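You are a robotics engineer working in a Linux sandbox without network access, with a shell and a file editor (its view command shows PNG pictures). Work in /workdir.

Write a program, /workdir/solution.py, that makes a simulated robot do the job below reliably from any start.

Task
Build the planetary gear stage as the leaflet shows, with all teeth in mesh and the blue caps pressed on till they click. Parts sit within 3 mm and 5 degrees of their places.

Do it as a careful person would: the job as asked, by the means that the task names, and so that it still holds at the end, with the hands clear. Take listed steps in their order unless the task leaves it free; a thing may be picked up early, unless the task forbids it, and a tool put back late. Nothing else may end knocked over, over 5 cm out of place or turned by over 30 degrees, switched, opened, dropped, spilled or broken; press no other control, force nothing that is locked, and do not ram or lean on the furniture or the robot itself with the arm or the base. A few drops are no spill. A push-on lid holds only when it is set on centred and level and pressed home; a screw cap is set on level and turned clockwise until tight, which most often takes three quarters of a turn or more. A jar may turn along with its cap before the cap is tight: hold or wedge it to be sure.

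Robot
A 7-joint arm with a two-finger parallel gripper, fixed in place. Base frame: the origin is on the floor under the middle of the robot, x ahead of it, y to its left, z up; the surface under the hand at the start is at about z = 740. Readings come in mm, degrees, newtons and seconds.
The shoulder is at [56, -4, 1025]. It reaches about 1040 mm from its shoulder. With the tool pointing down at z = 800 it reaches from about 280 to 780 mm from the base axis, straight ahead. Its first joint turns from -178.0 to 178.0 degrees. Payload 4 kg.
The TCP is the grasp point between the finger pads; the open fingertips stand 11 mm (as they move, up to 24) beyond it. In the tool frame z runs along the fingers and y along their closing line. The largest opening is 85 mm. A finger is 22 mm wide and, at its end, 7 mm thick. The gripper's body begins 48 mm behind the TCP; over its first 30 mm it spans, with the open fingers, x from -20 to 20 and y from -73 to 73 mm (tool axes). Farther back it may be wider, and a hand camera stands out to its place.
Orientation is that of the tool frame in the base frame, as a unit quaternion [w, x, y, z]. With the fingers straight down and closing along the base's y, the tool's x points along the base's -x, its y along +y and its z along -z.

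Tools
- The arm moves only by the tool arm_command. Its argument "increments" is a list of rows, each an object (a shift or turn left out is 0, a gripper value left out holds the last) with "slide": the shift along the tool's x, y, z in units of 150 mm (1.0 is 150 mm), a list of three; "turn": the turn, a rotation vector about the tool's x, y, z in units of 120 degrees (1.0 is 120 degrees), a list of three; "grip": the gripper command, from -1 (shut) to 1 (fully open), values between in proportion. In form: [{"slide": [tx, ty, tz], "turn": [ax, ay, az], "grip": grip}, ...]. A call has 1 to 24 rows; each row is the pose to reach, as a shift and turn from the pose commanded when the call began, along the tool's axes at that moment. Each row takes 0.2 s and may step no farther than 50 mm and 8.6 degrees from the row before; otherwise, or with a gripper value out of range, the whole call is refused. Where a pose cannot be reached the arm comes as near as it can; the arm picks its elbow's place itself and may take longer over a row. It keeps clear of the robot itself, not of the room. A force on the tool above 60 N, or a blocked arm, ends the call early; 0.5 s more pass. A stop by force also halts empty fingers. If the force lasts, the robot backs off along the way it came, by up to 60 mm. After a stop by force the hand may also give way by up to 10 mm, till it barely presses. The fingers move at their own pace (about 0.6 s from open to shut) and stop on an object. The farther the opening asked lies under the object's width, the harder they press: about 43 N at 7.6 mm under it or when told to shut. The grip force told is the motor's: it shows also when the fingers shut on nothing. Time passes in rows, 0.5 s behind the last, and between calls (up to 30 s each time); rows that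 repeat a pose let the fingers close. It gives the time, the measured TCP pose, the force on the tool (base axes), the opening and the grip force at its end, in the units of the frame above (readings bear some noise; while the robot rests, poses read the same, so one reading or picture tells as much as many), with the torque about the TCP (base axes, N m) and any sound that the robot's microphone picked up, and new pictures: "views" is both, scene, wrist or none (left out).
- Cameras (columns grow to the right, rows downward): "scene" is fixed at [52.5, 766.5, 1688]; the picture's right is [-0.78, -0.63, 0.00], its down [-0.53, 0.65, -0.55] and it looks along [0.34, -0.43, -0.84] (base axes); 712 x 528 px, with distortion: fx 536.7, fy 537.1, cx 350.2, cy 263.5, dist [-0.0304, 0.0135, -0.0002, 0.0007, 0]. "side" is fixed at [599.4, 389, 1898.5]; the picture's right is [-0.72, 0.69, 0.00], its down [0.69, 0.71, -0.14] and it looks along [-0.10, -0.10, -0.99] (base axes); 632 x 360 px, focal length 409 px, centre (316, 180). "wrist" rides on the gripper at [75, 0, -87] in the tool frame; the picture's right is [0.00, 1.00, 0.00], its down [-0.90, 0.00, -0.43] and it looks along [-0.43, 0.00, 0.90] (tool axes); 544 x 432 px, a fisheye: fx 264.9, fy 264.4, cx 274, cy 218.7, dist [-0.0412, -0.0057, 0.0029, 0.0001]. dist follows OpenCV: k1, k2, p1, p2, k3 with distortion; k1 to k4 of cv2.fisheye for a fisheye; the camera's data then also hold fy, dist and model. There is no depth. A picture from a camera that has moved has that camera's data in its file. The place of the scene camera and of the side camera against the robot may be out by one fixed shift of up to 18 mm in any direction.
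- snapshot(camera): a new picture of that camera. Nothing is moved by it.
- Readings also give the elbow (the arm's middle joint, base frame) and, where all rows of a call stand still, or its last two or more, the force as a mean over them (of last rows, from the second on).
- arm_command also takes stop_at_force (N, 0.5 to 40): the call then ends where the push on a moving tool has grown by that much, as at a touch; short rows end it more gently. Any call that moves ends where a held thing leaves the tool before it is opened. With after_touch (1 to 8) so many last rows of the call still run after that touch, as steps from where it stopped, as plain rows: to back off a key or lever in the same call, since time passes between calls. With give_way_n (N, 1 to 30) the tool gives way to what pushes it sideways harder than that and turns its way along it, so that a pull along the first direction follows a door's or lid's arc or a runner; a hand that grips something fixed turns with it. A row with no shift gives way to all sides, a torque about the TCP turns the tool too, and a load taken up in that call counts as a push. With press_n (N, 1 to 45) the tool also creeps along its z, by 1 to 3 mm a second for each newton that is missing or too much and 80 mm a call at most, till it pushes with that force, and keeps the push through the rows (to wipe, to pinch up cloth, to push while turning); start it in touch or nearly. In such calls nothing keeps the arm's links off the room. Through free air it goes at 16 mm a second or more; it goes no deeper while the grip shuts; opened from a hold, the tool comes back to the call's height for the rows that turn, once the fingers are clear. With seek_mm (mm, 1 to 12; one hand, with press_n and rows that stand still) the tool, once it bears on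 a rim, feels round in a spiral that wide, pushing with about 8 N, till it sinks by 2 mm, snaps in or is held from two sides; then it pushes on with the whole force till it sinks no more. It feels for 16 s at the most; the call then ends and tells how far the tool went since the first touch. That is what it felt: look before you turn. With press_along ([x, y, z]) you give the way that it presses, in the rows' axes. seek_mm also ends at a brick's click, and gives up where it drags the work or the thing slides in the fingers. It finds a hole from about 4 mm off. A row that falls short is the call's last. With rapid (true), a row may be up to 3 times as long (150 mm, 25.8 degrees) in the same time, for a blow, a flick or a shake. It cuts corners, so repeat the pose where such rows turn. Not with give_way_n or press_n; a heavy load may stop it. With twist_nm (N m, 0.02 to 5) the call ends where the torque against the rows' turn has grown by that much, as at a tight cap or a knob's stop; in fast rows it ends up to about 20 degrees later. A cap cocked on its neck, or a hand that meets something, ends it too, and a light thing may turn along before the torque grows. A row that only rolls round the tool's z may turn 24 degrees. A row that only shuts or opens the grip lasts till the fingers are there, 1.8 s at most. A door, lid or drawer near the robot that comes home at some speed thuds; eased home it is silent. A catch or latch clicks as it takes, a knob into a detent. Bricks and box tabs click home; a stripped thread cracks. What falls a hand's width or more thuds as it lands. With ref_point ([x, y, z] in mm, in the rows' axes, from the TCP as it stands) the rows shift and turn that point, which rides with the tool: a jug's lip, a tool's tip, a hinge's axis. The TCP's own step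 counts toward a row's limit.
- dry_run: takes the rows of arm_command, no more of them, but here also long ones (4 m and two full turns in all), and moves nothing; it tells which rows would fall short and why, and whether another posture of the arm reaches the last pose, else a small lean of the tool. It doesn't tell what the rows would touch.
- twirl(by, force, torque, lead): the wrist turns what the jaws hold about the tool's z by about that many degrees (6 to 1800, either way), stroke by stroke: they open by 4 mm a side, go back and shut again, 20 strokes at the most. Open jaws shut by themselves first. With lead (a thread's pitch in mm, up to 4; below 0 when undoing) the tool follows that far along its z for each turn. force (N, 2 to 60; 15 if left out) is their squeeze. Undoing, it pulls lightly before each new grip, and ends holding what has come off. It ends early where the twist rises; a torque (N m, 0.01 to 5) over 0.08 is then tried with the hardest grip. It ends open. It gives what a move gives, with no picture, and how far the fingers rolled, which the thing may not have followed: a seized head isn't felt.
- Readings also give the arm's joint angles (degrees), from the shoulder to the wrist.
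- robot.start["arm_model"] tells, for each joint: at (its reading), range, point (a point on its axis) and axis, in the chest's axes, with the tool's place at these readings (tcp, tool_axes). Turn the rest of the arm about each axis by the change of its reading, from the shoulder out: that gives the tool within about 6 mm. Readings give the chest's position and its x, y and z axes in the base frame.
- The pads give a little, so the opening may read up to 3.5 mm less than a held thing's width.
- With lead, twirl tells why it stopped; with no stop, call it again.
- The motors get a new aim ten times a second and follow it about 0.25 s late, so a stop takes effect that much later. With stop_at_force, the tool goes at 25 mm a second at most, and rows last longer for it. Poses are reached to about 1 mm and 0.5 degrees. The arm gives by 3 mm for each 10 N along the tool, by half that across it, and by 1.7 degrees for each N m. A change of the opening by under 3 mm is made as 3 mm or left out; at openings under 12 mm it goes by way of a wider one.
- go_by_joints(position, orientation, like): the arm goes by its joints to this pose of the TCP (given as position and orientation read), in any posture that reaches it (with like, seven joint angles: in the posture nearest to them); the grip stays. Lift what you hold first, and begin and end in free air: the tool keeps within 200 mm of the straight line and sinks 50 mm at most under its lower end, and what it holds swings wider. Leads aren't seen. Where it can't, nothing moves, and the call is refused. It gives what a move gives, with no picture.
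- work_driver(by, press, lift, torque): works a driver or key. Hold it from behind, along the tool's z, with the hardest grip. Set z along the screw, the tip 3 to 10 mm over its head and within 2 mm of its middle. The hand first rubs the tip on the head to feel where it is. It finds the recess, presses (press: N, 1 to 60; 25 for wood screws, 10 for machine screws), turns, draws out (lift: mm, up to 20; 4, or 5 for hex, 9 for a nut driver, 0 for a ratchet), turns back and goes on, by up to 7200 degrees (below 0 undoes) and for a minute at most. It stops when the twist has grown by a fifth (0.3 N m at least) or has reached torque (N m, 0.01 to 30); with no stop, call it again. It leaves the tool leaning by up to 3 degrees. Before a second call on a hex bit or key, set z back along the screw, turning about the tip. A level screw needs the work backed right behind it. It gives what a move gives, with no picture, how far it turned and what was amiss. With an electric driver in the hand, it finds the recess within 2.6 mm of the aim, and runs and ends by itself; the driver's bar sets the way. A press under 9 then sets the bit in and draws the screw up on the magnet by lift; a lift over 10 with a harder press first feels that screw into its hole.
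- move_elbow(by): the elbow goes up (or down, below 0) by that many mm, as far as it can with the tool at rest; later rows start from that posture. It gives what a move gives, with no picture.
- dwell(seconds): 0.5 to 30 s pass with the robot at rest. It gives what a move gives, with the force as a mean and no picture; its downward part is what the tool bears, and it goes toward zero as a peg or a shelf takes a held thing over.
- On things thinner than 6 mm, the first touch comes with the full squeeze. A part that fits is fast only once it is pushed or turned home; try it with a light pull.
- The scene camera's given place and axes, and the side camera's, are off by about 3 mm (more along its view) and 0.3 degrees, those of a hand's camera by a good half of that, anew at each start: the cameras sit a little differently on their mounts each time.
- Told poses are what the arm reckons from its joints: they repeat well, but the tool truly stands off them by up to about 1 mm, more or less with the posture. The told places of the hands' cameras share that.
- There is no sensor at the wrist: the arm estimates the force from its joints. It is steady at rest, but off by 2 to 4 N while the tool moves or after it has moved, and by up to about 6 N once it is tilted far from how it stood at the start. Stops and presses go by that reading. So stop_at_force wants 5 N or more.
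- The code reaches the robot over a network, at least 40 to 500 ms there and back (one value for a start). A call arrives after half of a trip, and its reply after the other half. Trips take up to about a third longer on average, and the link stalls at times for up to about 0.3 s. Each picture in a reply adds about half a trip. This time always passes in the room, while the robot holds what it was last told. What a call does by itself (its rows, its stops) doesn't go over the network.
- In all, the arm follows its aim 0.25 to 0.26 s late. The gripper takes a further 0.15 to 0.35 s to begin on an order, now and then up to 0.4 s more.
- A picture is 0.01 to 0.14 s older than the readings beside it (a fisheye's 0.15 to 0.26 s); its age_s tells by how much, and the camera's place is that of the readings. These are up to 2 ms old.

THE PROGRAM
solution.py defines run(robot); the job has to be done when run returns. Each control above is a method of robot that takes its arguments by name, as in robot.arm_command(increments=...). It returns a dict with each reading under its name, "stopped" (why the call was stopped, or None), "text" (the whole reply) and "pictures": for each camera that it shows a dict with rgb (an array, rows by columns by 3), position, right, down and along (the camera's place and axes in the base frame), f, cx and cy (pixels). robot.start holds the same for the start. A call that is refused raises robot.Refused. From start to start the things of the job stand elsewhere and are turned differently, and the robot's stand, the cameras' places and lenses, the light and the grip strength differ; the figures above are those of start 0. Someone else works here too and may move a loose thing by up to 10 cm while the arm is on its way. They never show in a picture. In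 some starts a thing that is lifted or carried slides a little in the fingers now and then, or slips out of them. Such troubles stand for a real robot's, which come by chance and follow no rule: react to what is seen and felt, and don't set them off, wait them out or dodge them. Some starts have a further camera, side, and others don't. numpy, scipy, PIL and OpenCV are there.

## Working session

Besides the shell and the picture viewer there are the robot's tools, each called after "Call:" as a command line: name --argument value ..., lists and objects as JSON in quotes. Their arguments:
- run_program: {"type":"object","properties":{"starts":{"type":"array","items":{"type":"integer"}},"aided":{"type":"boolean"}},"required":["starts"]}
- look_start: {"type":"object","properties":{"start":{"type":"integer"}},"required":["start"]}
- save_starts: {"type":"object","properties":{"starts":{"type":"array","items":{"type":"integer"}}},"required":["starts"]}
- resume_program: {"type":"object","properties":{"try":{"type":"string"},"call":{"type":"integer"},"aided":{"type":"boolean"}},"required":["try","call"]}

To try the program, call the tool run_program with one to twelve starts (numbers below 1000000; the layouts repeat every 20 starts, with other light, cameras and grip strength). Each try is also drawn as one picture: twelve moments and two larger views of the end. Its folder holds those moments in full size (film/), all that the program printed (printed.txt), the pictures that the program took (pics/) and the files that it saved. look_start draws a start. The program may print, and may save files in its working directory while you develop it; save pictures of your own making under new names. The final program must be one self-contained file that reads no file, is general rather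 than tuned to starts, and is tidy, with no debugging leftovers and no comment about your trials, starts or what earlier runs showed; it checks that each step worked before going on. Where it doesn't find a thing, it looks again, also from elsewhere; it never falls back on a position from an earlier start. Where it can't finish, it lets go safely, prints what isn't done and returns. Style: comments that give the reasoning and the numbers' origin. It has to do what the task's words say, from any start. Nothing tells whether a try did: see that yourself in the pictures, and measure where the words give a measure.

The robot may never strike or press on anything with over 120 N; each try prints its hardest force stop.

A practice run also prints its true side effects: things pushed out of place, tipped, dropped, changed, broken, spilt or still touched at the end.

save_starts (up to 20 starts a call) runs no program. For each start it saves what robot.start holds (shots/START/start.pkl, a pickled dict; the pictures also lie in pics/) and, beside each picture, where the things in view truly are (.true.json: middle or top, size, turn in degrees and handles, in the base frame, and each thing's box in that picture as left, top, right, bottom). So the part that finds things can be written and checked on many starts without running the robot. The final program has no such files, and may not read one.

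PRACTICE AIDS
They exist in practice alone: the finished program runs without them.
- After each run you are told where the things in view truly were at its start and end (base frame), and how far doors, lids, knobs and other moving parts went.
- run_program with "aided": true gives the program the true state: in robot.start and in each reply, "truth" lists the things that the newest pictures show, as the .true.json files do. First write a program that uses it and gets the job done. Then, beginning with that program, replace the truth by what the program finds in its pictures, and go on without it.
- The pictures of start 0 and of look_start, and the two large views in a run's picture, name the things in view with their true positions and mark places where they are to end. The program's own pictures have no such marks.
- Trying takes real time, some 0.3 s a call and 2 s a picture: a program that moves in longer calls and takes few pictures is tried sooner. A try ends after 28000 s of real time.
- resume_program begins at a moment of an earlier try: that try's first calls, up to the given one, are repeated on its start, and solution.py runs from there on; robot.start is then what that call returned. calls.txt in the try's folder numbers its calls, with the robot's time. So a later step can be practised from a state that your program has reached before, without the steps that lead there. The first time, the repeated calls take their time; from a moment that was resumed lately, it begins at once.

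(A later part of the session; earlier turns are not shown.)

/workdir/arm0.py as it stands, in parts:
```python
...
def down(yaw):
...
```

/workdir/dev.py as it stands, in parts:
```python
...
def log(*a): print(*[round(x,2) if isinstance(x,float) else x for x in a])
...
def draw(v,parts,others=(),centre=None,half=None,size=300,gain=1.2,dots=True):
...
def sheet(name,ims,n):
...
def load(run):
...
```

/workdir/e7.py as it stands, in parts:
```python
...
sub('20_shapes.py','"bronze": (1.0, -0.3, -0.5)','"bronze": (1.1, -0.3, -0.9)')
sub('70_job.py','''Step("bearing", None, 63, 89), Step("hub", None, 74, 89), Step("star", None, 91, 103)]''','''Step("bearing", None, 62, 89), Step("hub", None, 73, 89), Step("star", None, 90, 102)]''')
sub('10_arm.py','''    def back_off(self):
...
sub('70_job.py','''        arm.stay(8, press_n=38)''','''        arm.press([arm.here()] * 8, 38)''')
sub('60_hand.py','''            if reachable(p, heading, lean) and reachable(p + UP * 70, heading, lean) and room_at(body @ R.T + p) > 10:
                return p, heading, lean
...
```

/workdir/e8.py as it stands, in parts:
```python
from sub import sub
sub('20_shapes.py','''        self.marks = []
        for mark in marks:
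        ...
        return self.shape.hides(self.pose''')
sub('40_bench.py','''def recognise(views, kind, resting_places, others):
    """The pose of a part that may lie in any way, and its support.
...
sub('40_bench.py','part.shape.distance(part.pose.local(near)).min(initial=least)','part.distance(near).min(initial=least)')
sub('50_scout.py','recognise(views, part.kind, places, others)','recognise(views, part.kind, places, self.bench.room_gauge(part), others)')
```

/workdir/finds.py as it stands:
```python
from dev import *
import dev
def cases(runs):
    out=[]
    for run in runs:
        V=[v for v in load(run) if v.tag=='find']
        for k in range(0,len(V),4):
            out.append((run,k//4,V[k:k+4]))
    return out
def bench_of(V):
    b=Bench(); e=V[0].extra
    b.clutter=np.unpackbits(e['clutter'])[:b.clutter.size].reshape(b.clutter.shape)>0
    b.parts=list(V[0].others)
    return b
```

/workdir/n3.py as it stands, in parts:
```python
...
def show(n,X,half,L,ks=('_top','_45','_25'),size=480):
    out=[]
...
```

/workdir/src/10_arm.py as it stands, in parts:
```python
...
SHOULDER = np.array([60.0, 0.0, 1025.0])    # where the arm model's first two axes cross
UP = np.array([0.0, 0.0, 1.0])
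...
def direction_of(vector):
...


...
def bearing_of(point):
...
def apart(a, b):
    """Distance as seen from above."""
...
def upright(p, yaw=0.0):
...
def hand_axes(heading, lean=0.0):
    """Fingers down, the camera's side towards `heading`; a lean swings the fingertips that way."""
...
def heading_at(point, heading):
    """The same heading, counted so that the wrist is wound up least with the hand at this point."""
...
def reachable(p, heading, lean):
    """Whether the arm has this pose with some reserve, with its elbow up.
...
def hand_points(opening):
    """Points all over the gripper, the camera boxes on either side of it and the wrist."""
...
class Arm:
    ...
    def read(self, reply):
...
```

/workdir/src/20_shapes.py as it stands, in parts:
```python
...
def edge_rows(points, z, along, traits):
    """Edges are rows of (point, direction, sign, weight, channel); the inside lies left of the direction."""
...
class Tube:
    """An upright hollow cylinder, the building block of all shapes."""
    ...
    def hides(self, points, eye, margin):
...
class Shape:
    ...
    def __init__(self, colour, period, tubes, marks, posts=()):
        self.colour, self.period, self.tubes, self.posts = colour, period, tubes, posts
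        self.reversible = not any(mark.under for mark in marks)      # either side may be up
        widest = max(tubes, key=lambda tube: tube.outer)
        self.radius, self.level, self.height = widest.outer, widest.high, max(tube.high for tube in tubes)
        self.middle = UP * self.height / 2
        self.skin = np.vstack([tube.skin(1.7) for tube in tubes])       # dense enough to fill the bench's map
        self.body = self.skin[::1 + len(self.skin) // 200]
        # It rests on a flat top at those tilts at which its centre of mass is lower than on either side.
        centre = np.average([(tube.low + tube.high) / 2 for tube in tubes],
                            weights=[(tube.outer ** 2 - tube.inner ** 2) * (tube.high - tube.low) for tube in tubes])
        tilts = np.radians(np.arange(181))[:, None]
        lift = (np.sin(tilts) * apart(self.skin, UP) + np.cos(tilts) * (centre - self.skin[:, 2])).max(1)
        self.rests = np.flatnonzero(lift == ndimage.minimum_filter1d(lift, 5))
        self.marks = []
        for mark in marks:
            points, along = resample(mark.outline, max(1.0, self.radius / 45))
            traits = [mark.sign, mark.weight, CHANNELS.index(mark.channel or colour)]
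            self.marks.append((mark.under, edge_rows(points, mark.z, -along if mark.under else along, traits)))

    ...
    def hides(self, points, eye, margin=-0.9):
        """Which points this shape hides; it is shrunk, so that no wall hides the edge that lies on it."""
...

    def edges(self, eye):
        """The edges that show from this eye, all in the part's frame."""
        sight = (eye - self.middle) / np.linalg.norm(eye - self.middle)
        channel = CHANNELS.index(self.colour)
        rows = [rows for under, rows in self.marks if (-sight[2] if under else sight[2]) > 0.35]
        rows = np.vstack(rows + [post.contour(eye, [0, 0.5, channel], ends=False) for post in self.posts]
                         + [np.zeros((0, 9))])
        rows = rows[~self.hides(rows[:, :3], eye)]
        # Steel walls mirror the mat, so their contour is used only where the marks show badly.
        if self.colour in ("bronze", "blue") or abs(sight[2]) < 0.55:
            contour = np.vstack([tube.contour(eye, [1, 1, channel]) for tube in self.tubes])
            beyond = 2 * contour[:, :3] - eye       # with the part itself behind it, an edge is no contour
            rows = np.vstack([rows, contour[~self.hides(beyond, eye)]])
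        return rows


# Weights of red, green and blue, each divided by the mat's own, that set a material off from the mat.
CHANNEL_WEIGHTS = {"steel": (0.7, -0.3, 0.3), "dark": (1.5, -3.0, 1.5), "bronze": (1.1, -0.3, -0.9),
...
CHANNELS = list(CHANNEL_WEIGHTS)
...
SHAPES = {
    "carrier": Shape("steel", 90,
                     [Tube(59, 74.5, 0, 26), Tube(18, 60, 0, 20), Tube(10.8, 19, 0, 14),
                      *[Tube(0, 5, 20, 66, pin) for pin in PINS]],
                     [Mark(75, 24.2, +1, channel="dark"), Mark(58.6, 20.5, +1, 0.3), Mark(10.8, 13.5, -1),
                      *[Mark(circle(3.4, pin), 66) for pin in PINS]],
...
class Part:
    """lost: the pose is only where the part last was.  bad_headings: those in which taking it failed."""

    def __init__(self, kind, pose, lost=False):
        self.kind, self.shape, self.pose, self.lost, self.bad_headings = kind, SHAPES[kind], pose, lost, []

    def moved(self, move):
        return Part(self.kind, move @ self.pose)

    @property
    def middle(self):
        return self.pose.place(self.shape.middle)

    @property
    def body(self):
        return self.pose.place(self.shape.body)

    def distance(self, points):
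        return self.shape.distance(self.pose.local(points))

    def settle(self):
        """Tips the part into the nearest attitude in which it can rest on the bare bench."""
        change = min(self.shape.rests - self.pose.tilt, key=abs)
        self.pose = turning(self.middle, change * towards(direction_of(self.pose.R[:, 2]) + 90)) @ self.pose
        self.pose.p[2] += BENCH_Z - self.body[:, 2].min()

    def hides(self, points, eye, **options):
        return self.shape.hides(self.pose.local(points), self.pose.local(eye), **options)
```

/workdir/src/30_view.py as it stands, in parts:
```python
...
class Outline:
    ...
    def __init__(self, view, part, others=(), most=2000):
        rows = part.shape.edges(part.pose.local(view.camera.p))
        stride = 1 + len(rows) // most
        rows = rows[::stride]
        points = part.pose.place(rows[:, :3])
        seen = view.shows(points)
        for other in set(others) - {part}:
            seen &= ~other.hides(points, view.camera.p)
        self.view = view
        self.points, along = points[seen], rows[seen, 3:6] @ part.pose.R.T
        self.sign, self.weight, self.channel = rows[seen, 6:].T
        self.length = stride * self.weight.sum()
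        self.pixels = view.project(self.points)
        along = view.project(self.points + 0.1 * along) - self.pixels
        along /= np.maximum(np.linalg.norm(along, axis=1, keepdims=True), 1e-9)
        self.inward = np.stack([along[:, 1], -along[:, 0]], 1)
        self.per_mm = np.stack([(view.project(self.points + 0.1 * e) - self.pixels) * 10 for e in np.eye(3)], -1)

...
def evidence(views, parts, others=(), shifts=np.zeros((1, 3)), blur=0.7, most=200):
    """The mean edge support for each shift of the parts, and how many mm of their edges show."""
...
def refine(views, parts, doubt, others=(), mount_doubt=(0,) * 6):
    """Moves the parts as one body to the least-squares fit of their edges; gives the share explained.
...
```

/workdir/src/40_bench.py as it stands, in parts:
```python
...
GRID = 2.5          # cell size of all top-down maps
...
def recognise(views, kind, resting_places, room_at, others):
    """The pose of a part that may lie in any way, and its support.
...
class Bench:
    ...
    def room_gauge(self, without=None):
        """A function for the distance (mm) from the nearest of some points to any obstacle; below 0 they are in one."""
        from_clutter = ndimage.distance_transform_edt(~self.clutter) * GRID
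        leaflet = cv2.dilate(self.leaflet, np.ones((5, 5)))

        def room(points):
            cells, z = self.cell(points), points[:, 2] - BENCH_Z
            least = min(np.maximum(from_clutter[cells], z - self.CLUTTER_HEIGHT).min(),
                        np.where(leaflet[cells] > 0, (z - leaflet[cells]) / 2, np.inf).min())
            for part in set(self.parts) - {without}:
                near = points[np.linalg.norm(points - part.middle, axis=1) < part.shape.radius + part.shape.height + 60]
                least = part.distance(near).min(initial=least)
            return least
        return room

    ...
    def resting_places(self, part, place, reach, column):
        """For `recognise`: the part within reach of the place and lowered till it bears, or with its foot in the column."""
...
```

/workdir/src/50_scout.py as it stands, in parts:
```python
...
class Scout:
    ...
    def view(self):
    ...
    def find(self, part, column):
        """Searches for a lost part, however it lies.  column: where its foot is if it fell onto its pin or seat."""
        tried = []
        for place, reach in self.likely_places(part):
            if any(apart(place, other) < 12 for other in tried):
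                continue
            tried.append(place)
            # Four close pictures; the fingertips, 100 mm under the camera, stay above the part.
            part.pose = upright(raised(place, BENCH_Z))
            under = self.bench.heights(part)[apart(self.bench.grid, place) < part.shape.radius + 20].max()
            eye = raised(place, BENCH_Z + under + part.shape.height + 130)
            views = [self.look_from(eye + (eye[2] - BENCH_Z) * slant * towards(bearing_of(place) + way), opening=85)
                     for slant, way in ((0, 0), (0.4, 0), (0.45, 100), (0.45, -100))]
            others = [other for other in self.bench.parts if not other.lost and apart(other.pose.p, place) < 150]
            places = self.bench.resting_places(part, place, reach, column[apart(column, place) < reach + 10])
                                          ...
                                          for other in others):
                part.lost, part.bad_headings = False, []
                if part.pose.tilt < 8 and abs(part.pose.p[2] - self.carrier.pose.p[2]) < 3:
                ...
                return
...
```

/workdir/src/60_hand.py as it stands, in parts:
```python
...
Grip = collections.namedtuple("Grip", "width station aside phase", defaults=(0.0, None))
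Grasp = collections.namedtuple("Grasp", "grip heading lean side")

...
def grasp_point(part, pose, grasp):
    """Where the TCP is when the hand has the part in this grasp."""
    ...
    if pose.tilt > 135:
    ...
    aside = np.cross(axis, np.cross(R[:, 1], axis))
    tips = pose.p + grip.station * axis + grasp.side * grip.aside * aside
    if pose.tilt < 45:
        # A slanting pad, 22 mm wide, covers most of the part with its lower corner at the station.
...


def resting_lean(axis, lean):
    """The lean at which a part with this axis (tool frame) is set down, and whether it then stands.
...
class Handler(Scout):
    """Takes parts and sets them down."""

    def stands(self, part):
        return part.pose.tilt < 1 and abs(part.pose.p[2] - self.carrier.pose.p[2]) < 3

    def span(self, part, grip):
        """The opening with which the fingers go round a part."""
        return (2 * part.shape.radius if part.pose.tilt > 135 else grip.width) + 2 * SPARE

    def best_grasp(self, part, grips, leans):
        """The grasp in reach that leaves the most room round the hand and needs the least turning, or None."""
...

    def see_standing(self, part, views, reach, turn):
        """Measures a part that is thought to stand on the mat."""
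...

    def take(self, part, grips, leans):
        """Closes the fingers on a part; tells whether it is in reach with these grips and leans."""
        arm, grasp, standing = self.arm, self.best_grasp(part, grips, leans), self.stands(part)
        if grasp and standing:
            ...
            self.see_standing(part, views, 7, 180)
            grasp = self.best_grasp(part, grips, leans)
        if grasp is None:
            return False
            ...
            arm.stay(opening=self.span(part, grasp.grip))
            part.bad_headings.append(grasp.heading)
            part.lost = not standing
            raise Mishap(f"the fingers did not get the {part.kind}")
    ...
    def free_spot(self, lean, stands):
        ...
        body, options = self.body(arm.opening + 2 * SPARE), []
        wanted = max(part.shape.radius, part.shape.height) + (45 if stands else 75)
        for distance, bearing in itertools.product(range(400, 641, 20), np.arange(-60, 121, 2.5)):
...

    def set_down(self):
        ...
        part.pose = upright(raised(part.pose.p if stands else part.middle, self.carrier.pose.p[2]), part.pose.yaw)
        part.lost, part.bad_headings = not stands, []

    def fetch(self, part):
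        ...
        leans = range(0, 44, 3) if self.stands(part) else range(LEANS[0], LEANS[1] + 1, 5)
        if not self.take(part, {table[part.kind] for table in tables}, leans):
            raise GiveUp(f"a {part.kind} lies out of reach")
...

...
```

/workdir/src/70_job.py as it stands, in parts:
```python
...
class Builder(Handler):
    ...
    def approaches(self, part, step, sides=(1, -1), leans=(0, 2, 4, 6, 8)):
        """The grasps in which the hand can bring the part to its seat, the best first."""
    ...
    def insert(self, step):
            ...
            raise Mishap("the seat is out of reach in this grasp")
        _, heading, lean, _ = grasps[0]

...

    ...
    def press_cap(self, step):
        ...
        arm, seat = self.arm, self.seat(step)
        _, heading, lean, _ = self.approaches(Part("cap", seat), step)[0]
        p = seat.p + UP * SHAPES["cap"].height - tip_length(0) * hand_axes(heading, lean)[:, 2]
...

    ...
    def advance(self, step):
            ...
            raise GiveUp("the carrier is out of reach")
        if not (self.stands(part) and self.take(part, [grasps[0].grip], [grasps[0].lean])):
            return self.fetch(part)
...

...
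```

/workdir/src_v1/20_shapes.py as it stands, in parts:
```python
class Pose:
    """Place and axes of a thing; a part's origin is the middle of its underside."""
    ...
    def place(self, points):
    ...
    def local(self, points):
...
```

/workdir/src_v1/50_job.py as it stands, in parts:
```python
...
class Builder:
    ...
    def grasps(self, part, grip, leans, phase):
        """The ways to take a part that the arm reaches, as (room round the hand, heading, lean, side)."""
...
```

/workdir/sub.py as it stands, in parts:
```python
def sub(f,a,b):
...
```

```bash
cd /workdir; export OMP_NUM_THREADS=1 OPENBLAS_NUM_THREADS=1; cat > r4.py <<'E'
from finds import *
ims=[]
C=cases(['022_start3']); V=[c for c in C if c[2][0].parts[0].kind=='cap'][0][2]
b=bench_of(V)
ims+=[draw(v,[Part('cap',upright((530,279,741)))],centre=(530,279,748),half=70,size=380,dots=False) for v in V]
V=cases(['022_start18'])[0][2]
part=V[0].parts[0]; b=bench_of(V); e=V[0].extra
import dev; dev.log=lambda *a: None
pose,s=recognise(V,'sun',b.resting_places(part,e['place'],e['reach'],np.zeros((0,3))),b.room_gauge(part),V[0].others)
pickle.dump((pose.p,pose.R),open('/tmp/sunpose.pkl','wb'))
ims+=[draw(v,[Part('sun',pose)],half=45,size=380) for v in V]
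sheet('v/insp.png',ims,4)
E
python r4.py; grep -m1 -A16 "FIND cap" runs/022_start3/log.txt | cut -c1-140 | head -6
```

```text
  FIND cap [526.01 279.09 747.  ] 12.89 -> [530.15 279.01 748.47] 90 0.82 
  grasp cap range 540 tilt 90 room -6.6 turn -22 lean 50 (18, 3.5)
    call stop8 [ 1.05  0.09 30.27] [ 0.3 -0.6 -1.9] row 13: the force on the tool changed 
    call stop8 [ 0.65  0.09 30.77] [-0.3  0.7  1.2] row 3: the force on the tool changed  
  MISHAP the fingers did not get the cap None 1233.5
    finalist [530.21 279.01 748.46] 90 0.82 300.0 0 156.87
```

View /workdir/v/insp.png

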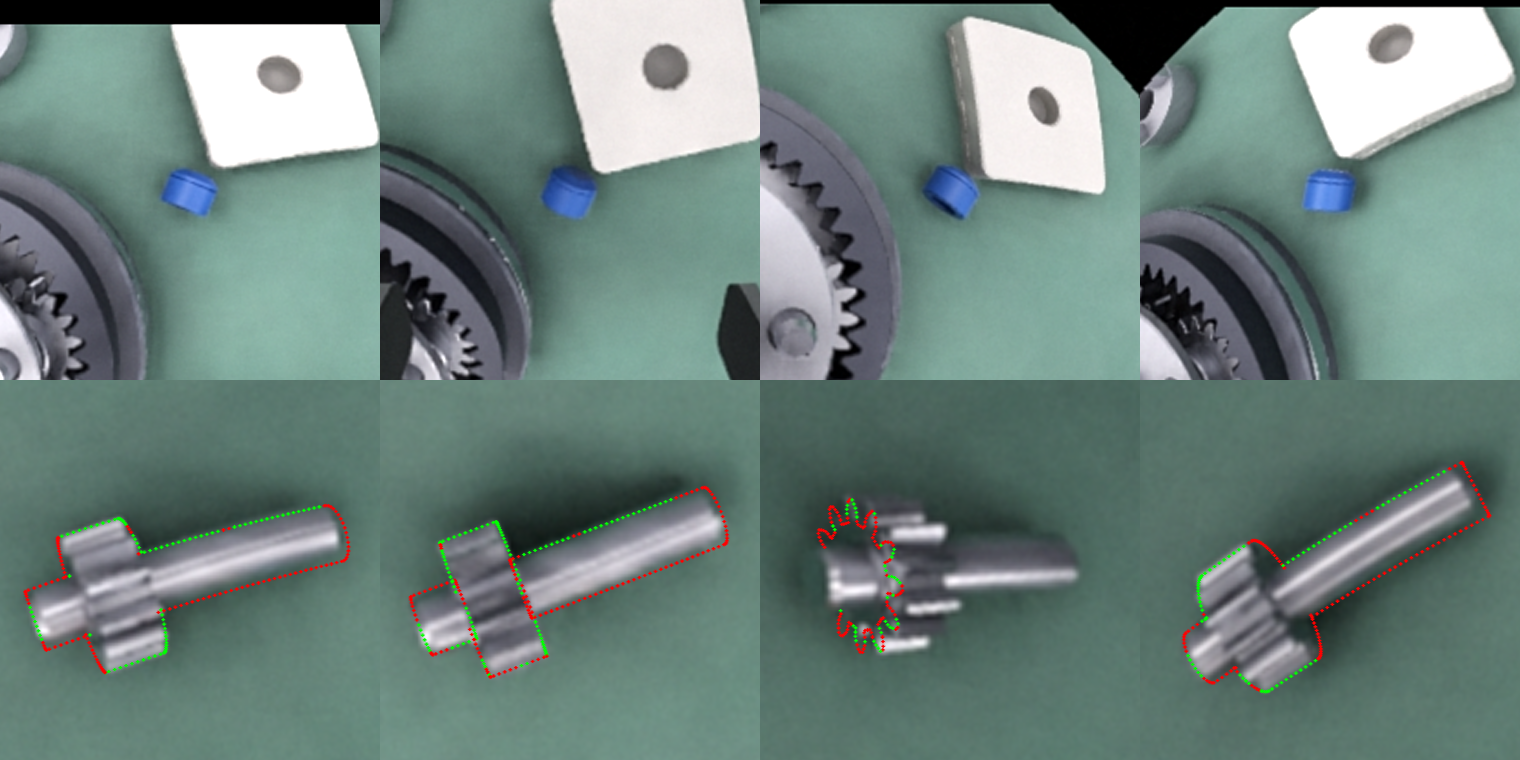

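```bash
cd /workdir; export OMP_NUM_THREADS=1 OPENBLAS_NUM_THREADS=1; cat > e9.py <<'E'
from sub import sub
s=open('src/20_shapes.py').read()
a=s.index('    def edges(self, eye):'); b=s.index('# Weights of red')
s=s[:a]+'''    def edges(self, eye, up):
        """The edges that show from this eye, in the part's frame; up: how far its axis points up, -1 to 1."""
        sight = (eye - self.middle)[2] / np.linalg.norm(eye - self.middle)
        # Steel is bright where it mirrors the ceiling; its upright faces mirror the mat and hardly show.
        steel, channel = self.colour in ("steel", "dark"), CHANNELS.index(self.colour)
        rows = [rows for side, rows in self.marks if side * sight > 0.35 and (side * up > 0.35 or not steel)]
        rows = np.vstack(rows + [post.contour(eye, [0, 0.5, channel], ends=False) for post in self.posts]
                         + [np.zeros((0, 9))])
        rows = rows[~self.hides(rows[:, :3], eye)]
        if self.colour in ("bronze", "blue") or min(abs(sight), abs(up)) < 0.55:
            inset = INSET * steel
            contour = np.vstack([Tube(0, tube.outer - inset, tube.low + inset * ENDS, tube.high - inset * ENDS, tube.centre)
                                 .contour(eye, [1, 1, channel]) for tube in self.tubes])
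            beyond = 2 * contour[:, :3] - eye       # with the part itself behind it, an edge is no contour
            rows = np.vstack([rows, contour[~self.hides(beyond, eye, -0.9 - inset)]])
        return rows


INSET, ENDS = 1.2, 0.5
'''+s[b:]
open('src/20_shapes.py','w').write(s)
sub('20_shapes.py','self.marks.append((mark.under, edge_rows(points, mark.z, -along if mark.under else along, traits)))','side = -1 if mark.under else 1\n            self.marks.append((side, edge_rows(points, mark.z, side * along, traits)))')
sub('30_view.py','part.shape.edges(part.pose.local(view.camera.p))','part.shape.edges(part.pose.local(view.camera.p), part.pose.R[2, 2])')
# grasps
sub('20_shapes.py','''    """lost: the pose is only where the part last was.  bad_headings: those in which taking it failed."""''','''    """A part at its pose; of one that is lost, the pose tells only where it last was."""''')
sub('20_shapes.py','self.kind, self.shape, self.pose, self.lost, self.bad_headings = kind, SHAPES[kind], pose, lost, []','self.kind, self.shape, self.pose, self.lost = kind, SHAPES[kind], pose, lost')
sub('50_scout.py','part.lost, part.bad_headings = False, []','part.lost = False')
sub('60_hand.py','part.lost, part.bad_headings = not stands, []','part.lost = not stands')
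sub('60_hand.py','''Grasp = collections.namedtuple("Grasp", "grip heading lean side")''','''# side: of the axis, for a grip that is aside.  shift: of the pads along their width, off the part's middle.
Grasp = collections.namedtuple("Grasp", "grip heading lean side shift", defaults=(0.0,))''')
sub('60_hand.py','''    tips = pose.p + grip.station * axis + grasp.side * grip.aside * aside
''','''    tips = pose.p + grip.station * axis + grasp.side * grip.aside * aside + grasp.shift * R[:, 0]
''')
s=open('src/60_hand.py').read()
a=s.index('    def best_grasp('); b=s.index('    def see_standing(')
s=s[:a]+'''    def grasps(self, part, grips, leans, shifts):
        """All grasps of these kinds in which the pads close square to the part's axis."""
        pose, axis = part.pose, part.pose.R[:, 2]
        for grip in grips:
            headings = np.arange(0, 360, 10) + (bearing_of(pose.p) if self.stands(part) else direction_of(axis))
            if grip.phase is not None and self.stands(part):
                headings = pose.yaw + grip.phase + np.arange(0, 359, part.shape.period)
            # On a boss close above a wider disc the pads cannot lie along the axis.
            on_boss = grip.width < 2 * part.shape.radius - 3 and grip.station < part.shape.level + 3
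            for heading, lean in itertools.product(headings, leans):
                slant, askew, _ = np.abs(axis @ hand_axes(heading, lean))
                if askew < 0.15 and (slant < 0.7 or not on_boss):
                    for side, shift in itertools.product((1, -1) if grip.aside else (1,), shifts):
                        yield Grasp(grip, heading_at(pose.p, heading), lean, side, shift)

    def best_grasp(self, part, grips, leans, shifts, limit):
        """The grasp in reach that costs least, or None if all cost more than the limit.

        Costs are counted in mm of missing room round the hand: turning and leaning cost little, a grasp
        that has failed, or from which the part cannot be stood up, much, and touching something most.
        """
        options = []
        for grasp in self.grasps(part, grips, leans, shifts):
            _, heading, lean, _, shift = grasp
            tool = Pose(grasp_point(part, part.pose, grasp), hand_axes(heading, lean))
            if reachable(tool.p, heading, lean) and reachable(tool.p + UP * 70, heading, lean):
                axis = part.pose.R[:, 2] @ tool.R
                final, stands = resting_lean(axis, lean)
                failures = sum(np.linalg.norm(tool.p - other.p) < 5 and np.abs(np.diag(tool.R.T @ other.R)).min() > 0.9
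                               for other in self.failed_grasps)
                cost = (abs(heading - bearing_of(tool.p)) / 60 + (abs(lean) + 2 * abs(final)) / 15 + abs(shift)
                        + (lean ** 2 + final ** 2) / 1000 + 20 * abs(axis[1]) + 15 * failures
                        + 30 * (not stands) + 20 * (part.pose.tilt > 135 and final == lean))
                options.append((cost, grasp, tool))
        room_at, best = self.bench.room_gauge(part), None
        for cost, grasp, tool in sorted(options, key=lambda option: option[0]):
            if cost < limit:
                room = room_at(tool.place(hand_points(round(self.span(part, grasp.grip)))))
                cost += max(0, 12 - room) + 20 * max(0, 1 - room)
                if cost < limit:
                    best, limit = grasp, cost
                    note = room  # DEV
        best and log("  grasp", part.kind, f"range {apart(part.pose.p, SHOULDER):.0f} tilt {part.pose.tilt:.0f} room {note:.1f} turn {best.heading - bearing_of(part.pose.p):.0f} lean {best.lean} shift {best.shift}", best.grip[:2])  # DEV
        return best

'''+s[b:]
open('src/60_hand.py','w').write(s)
sub('60_hand.py','''    """Takes parts and sets them down."""

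''','''    """Takes parts and sets them down."""

    def __init__(self, robot):
        super().__init__(robot)
        self.failed_grasps = []         # the tool's poses

''')
sub('60_hand.py','''    def take(self, part, grips, leans):
        """Closes the fingers on a part; tells whether it is in reach with these grips and leans."""
        arm, grasp, standing = self.arm, self.best_grasp(part, grips, leans), self.stands(part)''','''    def take(self, part, *choices):
        """Closes the fingers on a part; tells whether there is a grasp for it among these choices."""
        arm, grasp, standing = self.arm, self.best_grasp(part, *choices), self.stands(part)''')
sub('60_hand.py','''            grasp = self.best_grasp(part, grips, leans)
''','''            grasp = self.best_grasp(part, *choices)
''')
sub('60_hand.py','''            part.bad_headings.append(grasp.heading)
''','''            self.failed_grasps.append(Pose(stop()[0], arm.tool.R))
''')
sub('60_hand.py','{table[part.kind] for table in tables}, leans):','{table[part.kind] for table in tables}, leans, (0, 6, -6), math.inf):')
sub('60_hand.py','wanted = max(part.shape.radius, part.shape.height) + (45 if stands else 75)','wanted = part.shape.radius + 45 if stands else max(part.shape.radius, part.shape.height / 2) + 75')
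sub('70_job.py','[grasps[0].grip], [grasps[0].lean])):','[grasps[0].grip], [grasps[0].lean], [0], 20)):')
sub('70_job.py','_, heading, lean, _ = grasps[0]','heading, lean = grasps[0].heading, grasps[0].lean')
sub('70_job.py','_, heading, lean, _ = self.approaches(Part("cap", seat), step)[0]','_, heading, lean, *_ = self.approaches(Part("cap", seat), step)[0]')
sub('40_bench.py','from_clutter = ndimage.distance_transform_edt(~self.clutter) * GRID','from_clutter = (ndimage.distance_transform_edt(~self.clutter) - ndimage.distance_transform_edt(self.clutter)) * GRID')
E
python e9.py; cat > r6.py <<'E'
from finds import *
import dev
V=cases(['022_start18'])[0][2]
pose=Pose(*pickle.load(open('/tmp/sunpose.pkl','rb')))
for inset,ends in [(0,0),(0.6,0.5),(1.0,0.5),(1.2,0.5),(1.2,1),(1.5,0.5),(1.5,1),(2,0.5)]:
    dev.INSET,dev.ENDS=inset,ends
    g=Part('sun',Pose((1,0,0.5))@pose); refine(V,[g],(3,3,1,0,0,6)); s,l=evidence(V,[g]); print(inset,ends,s,l,g.middle)
E
python r6.py
```

```text
0 0 [0.44] 844.0 [ 745.37 -217.09  752.09]
0.6 0.5 [0.51] 839.0 [ 745.84 -217.48  752.89]
1.0 0.5 [0.52] 832.0 [ 746.28 -217.64  753.76]
1.2 0.5 [0.52] 830.0 [ 746.61 -217.68  754.24]
1.2 1 [0.49] 820.0 [ 746.57 -216.86  754.3 ]
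1.5 0.5 [0.53] 830.0 [ 746.82 -217.63  754.59]
1.5 1 [0.47] 830.0 [ 746.77 -216.79  754.84]
2 0.5 [0.5] 818.0 [ 746.73 -217.07  754.71]
```

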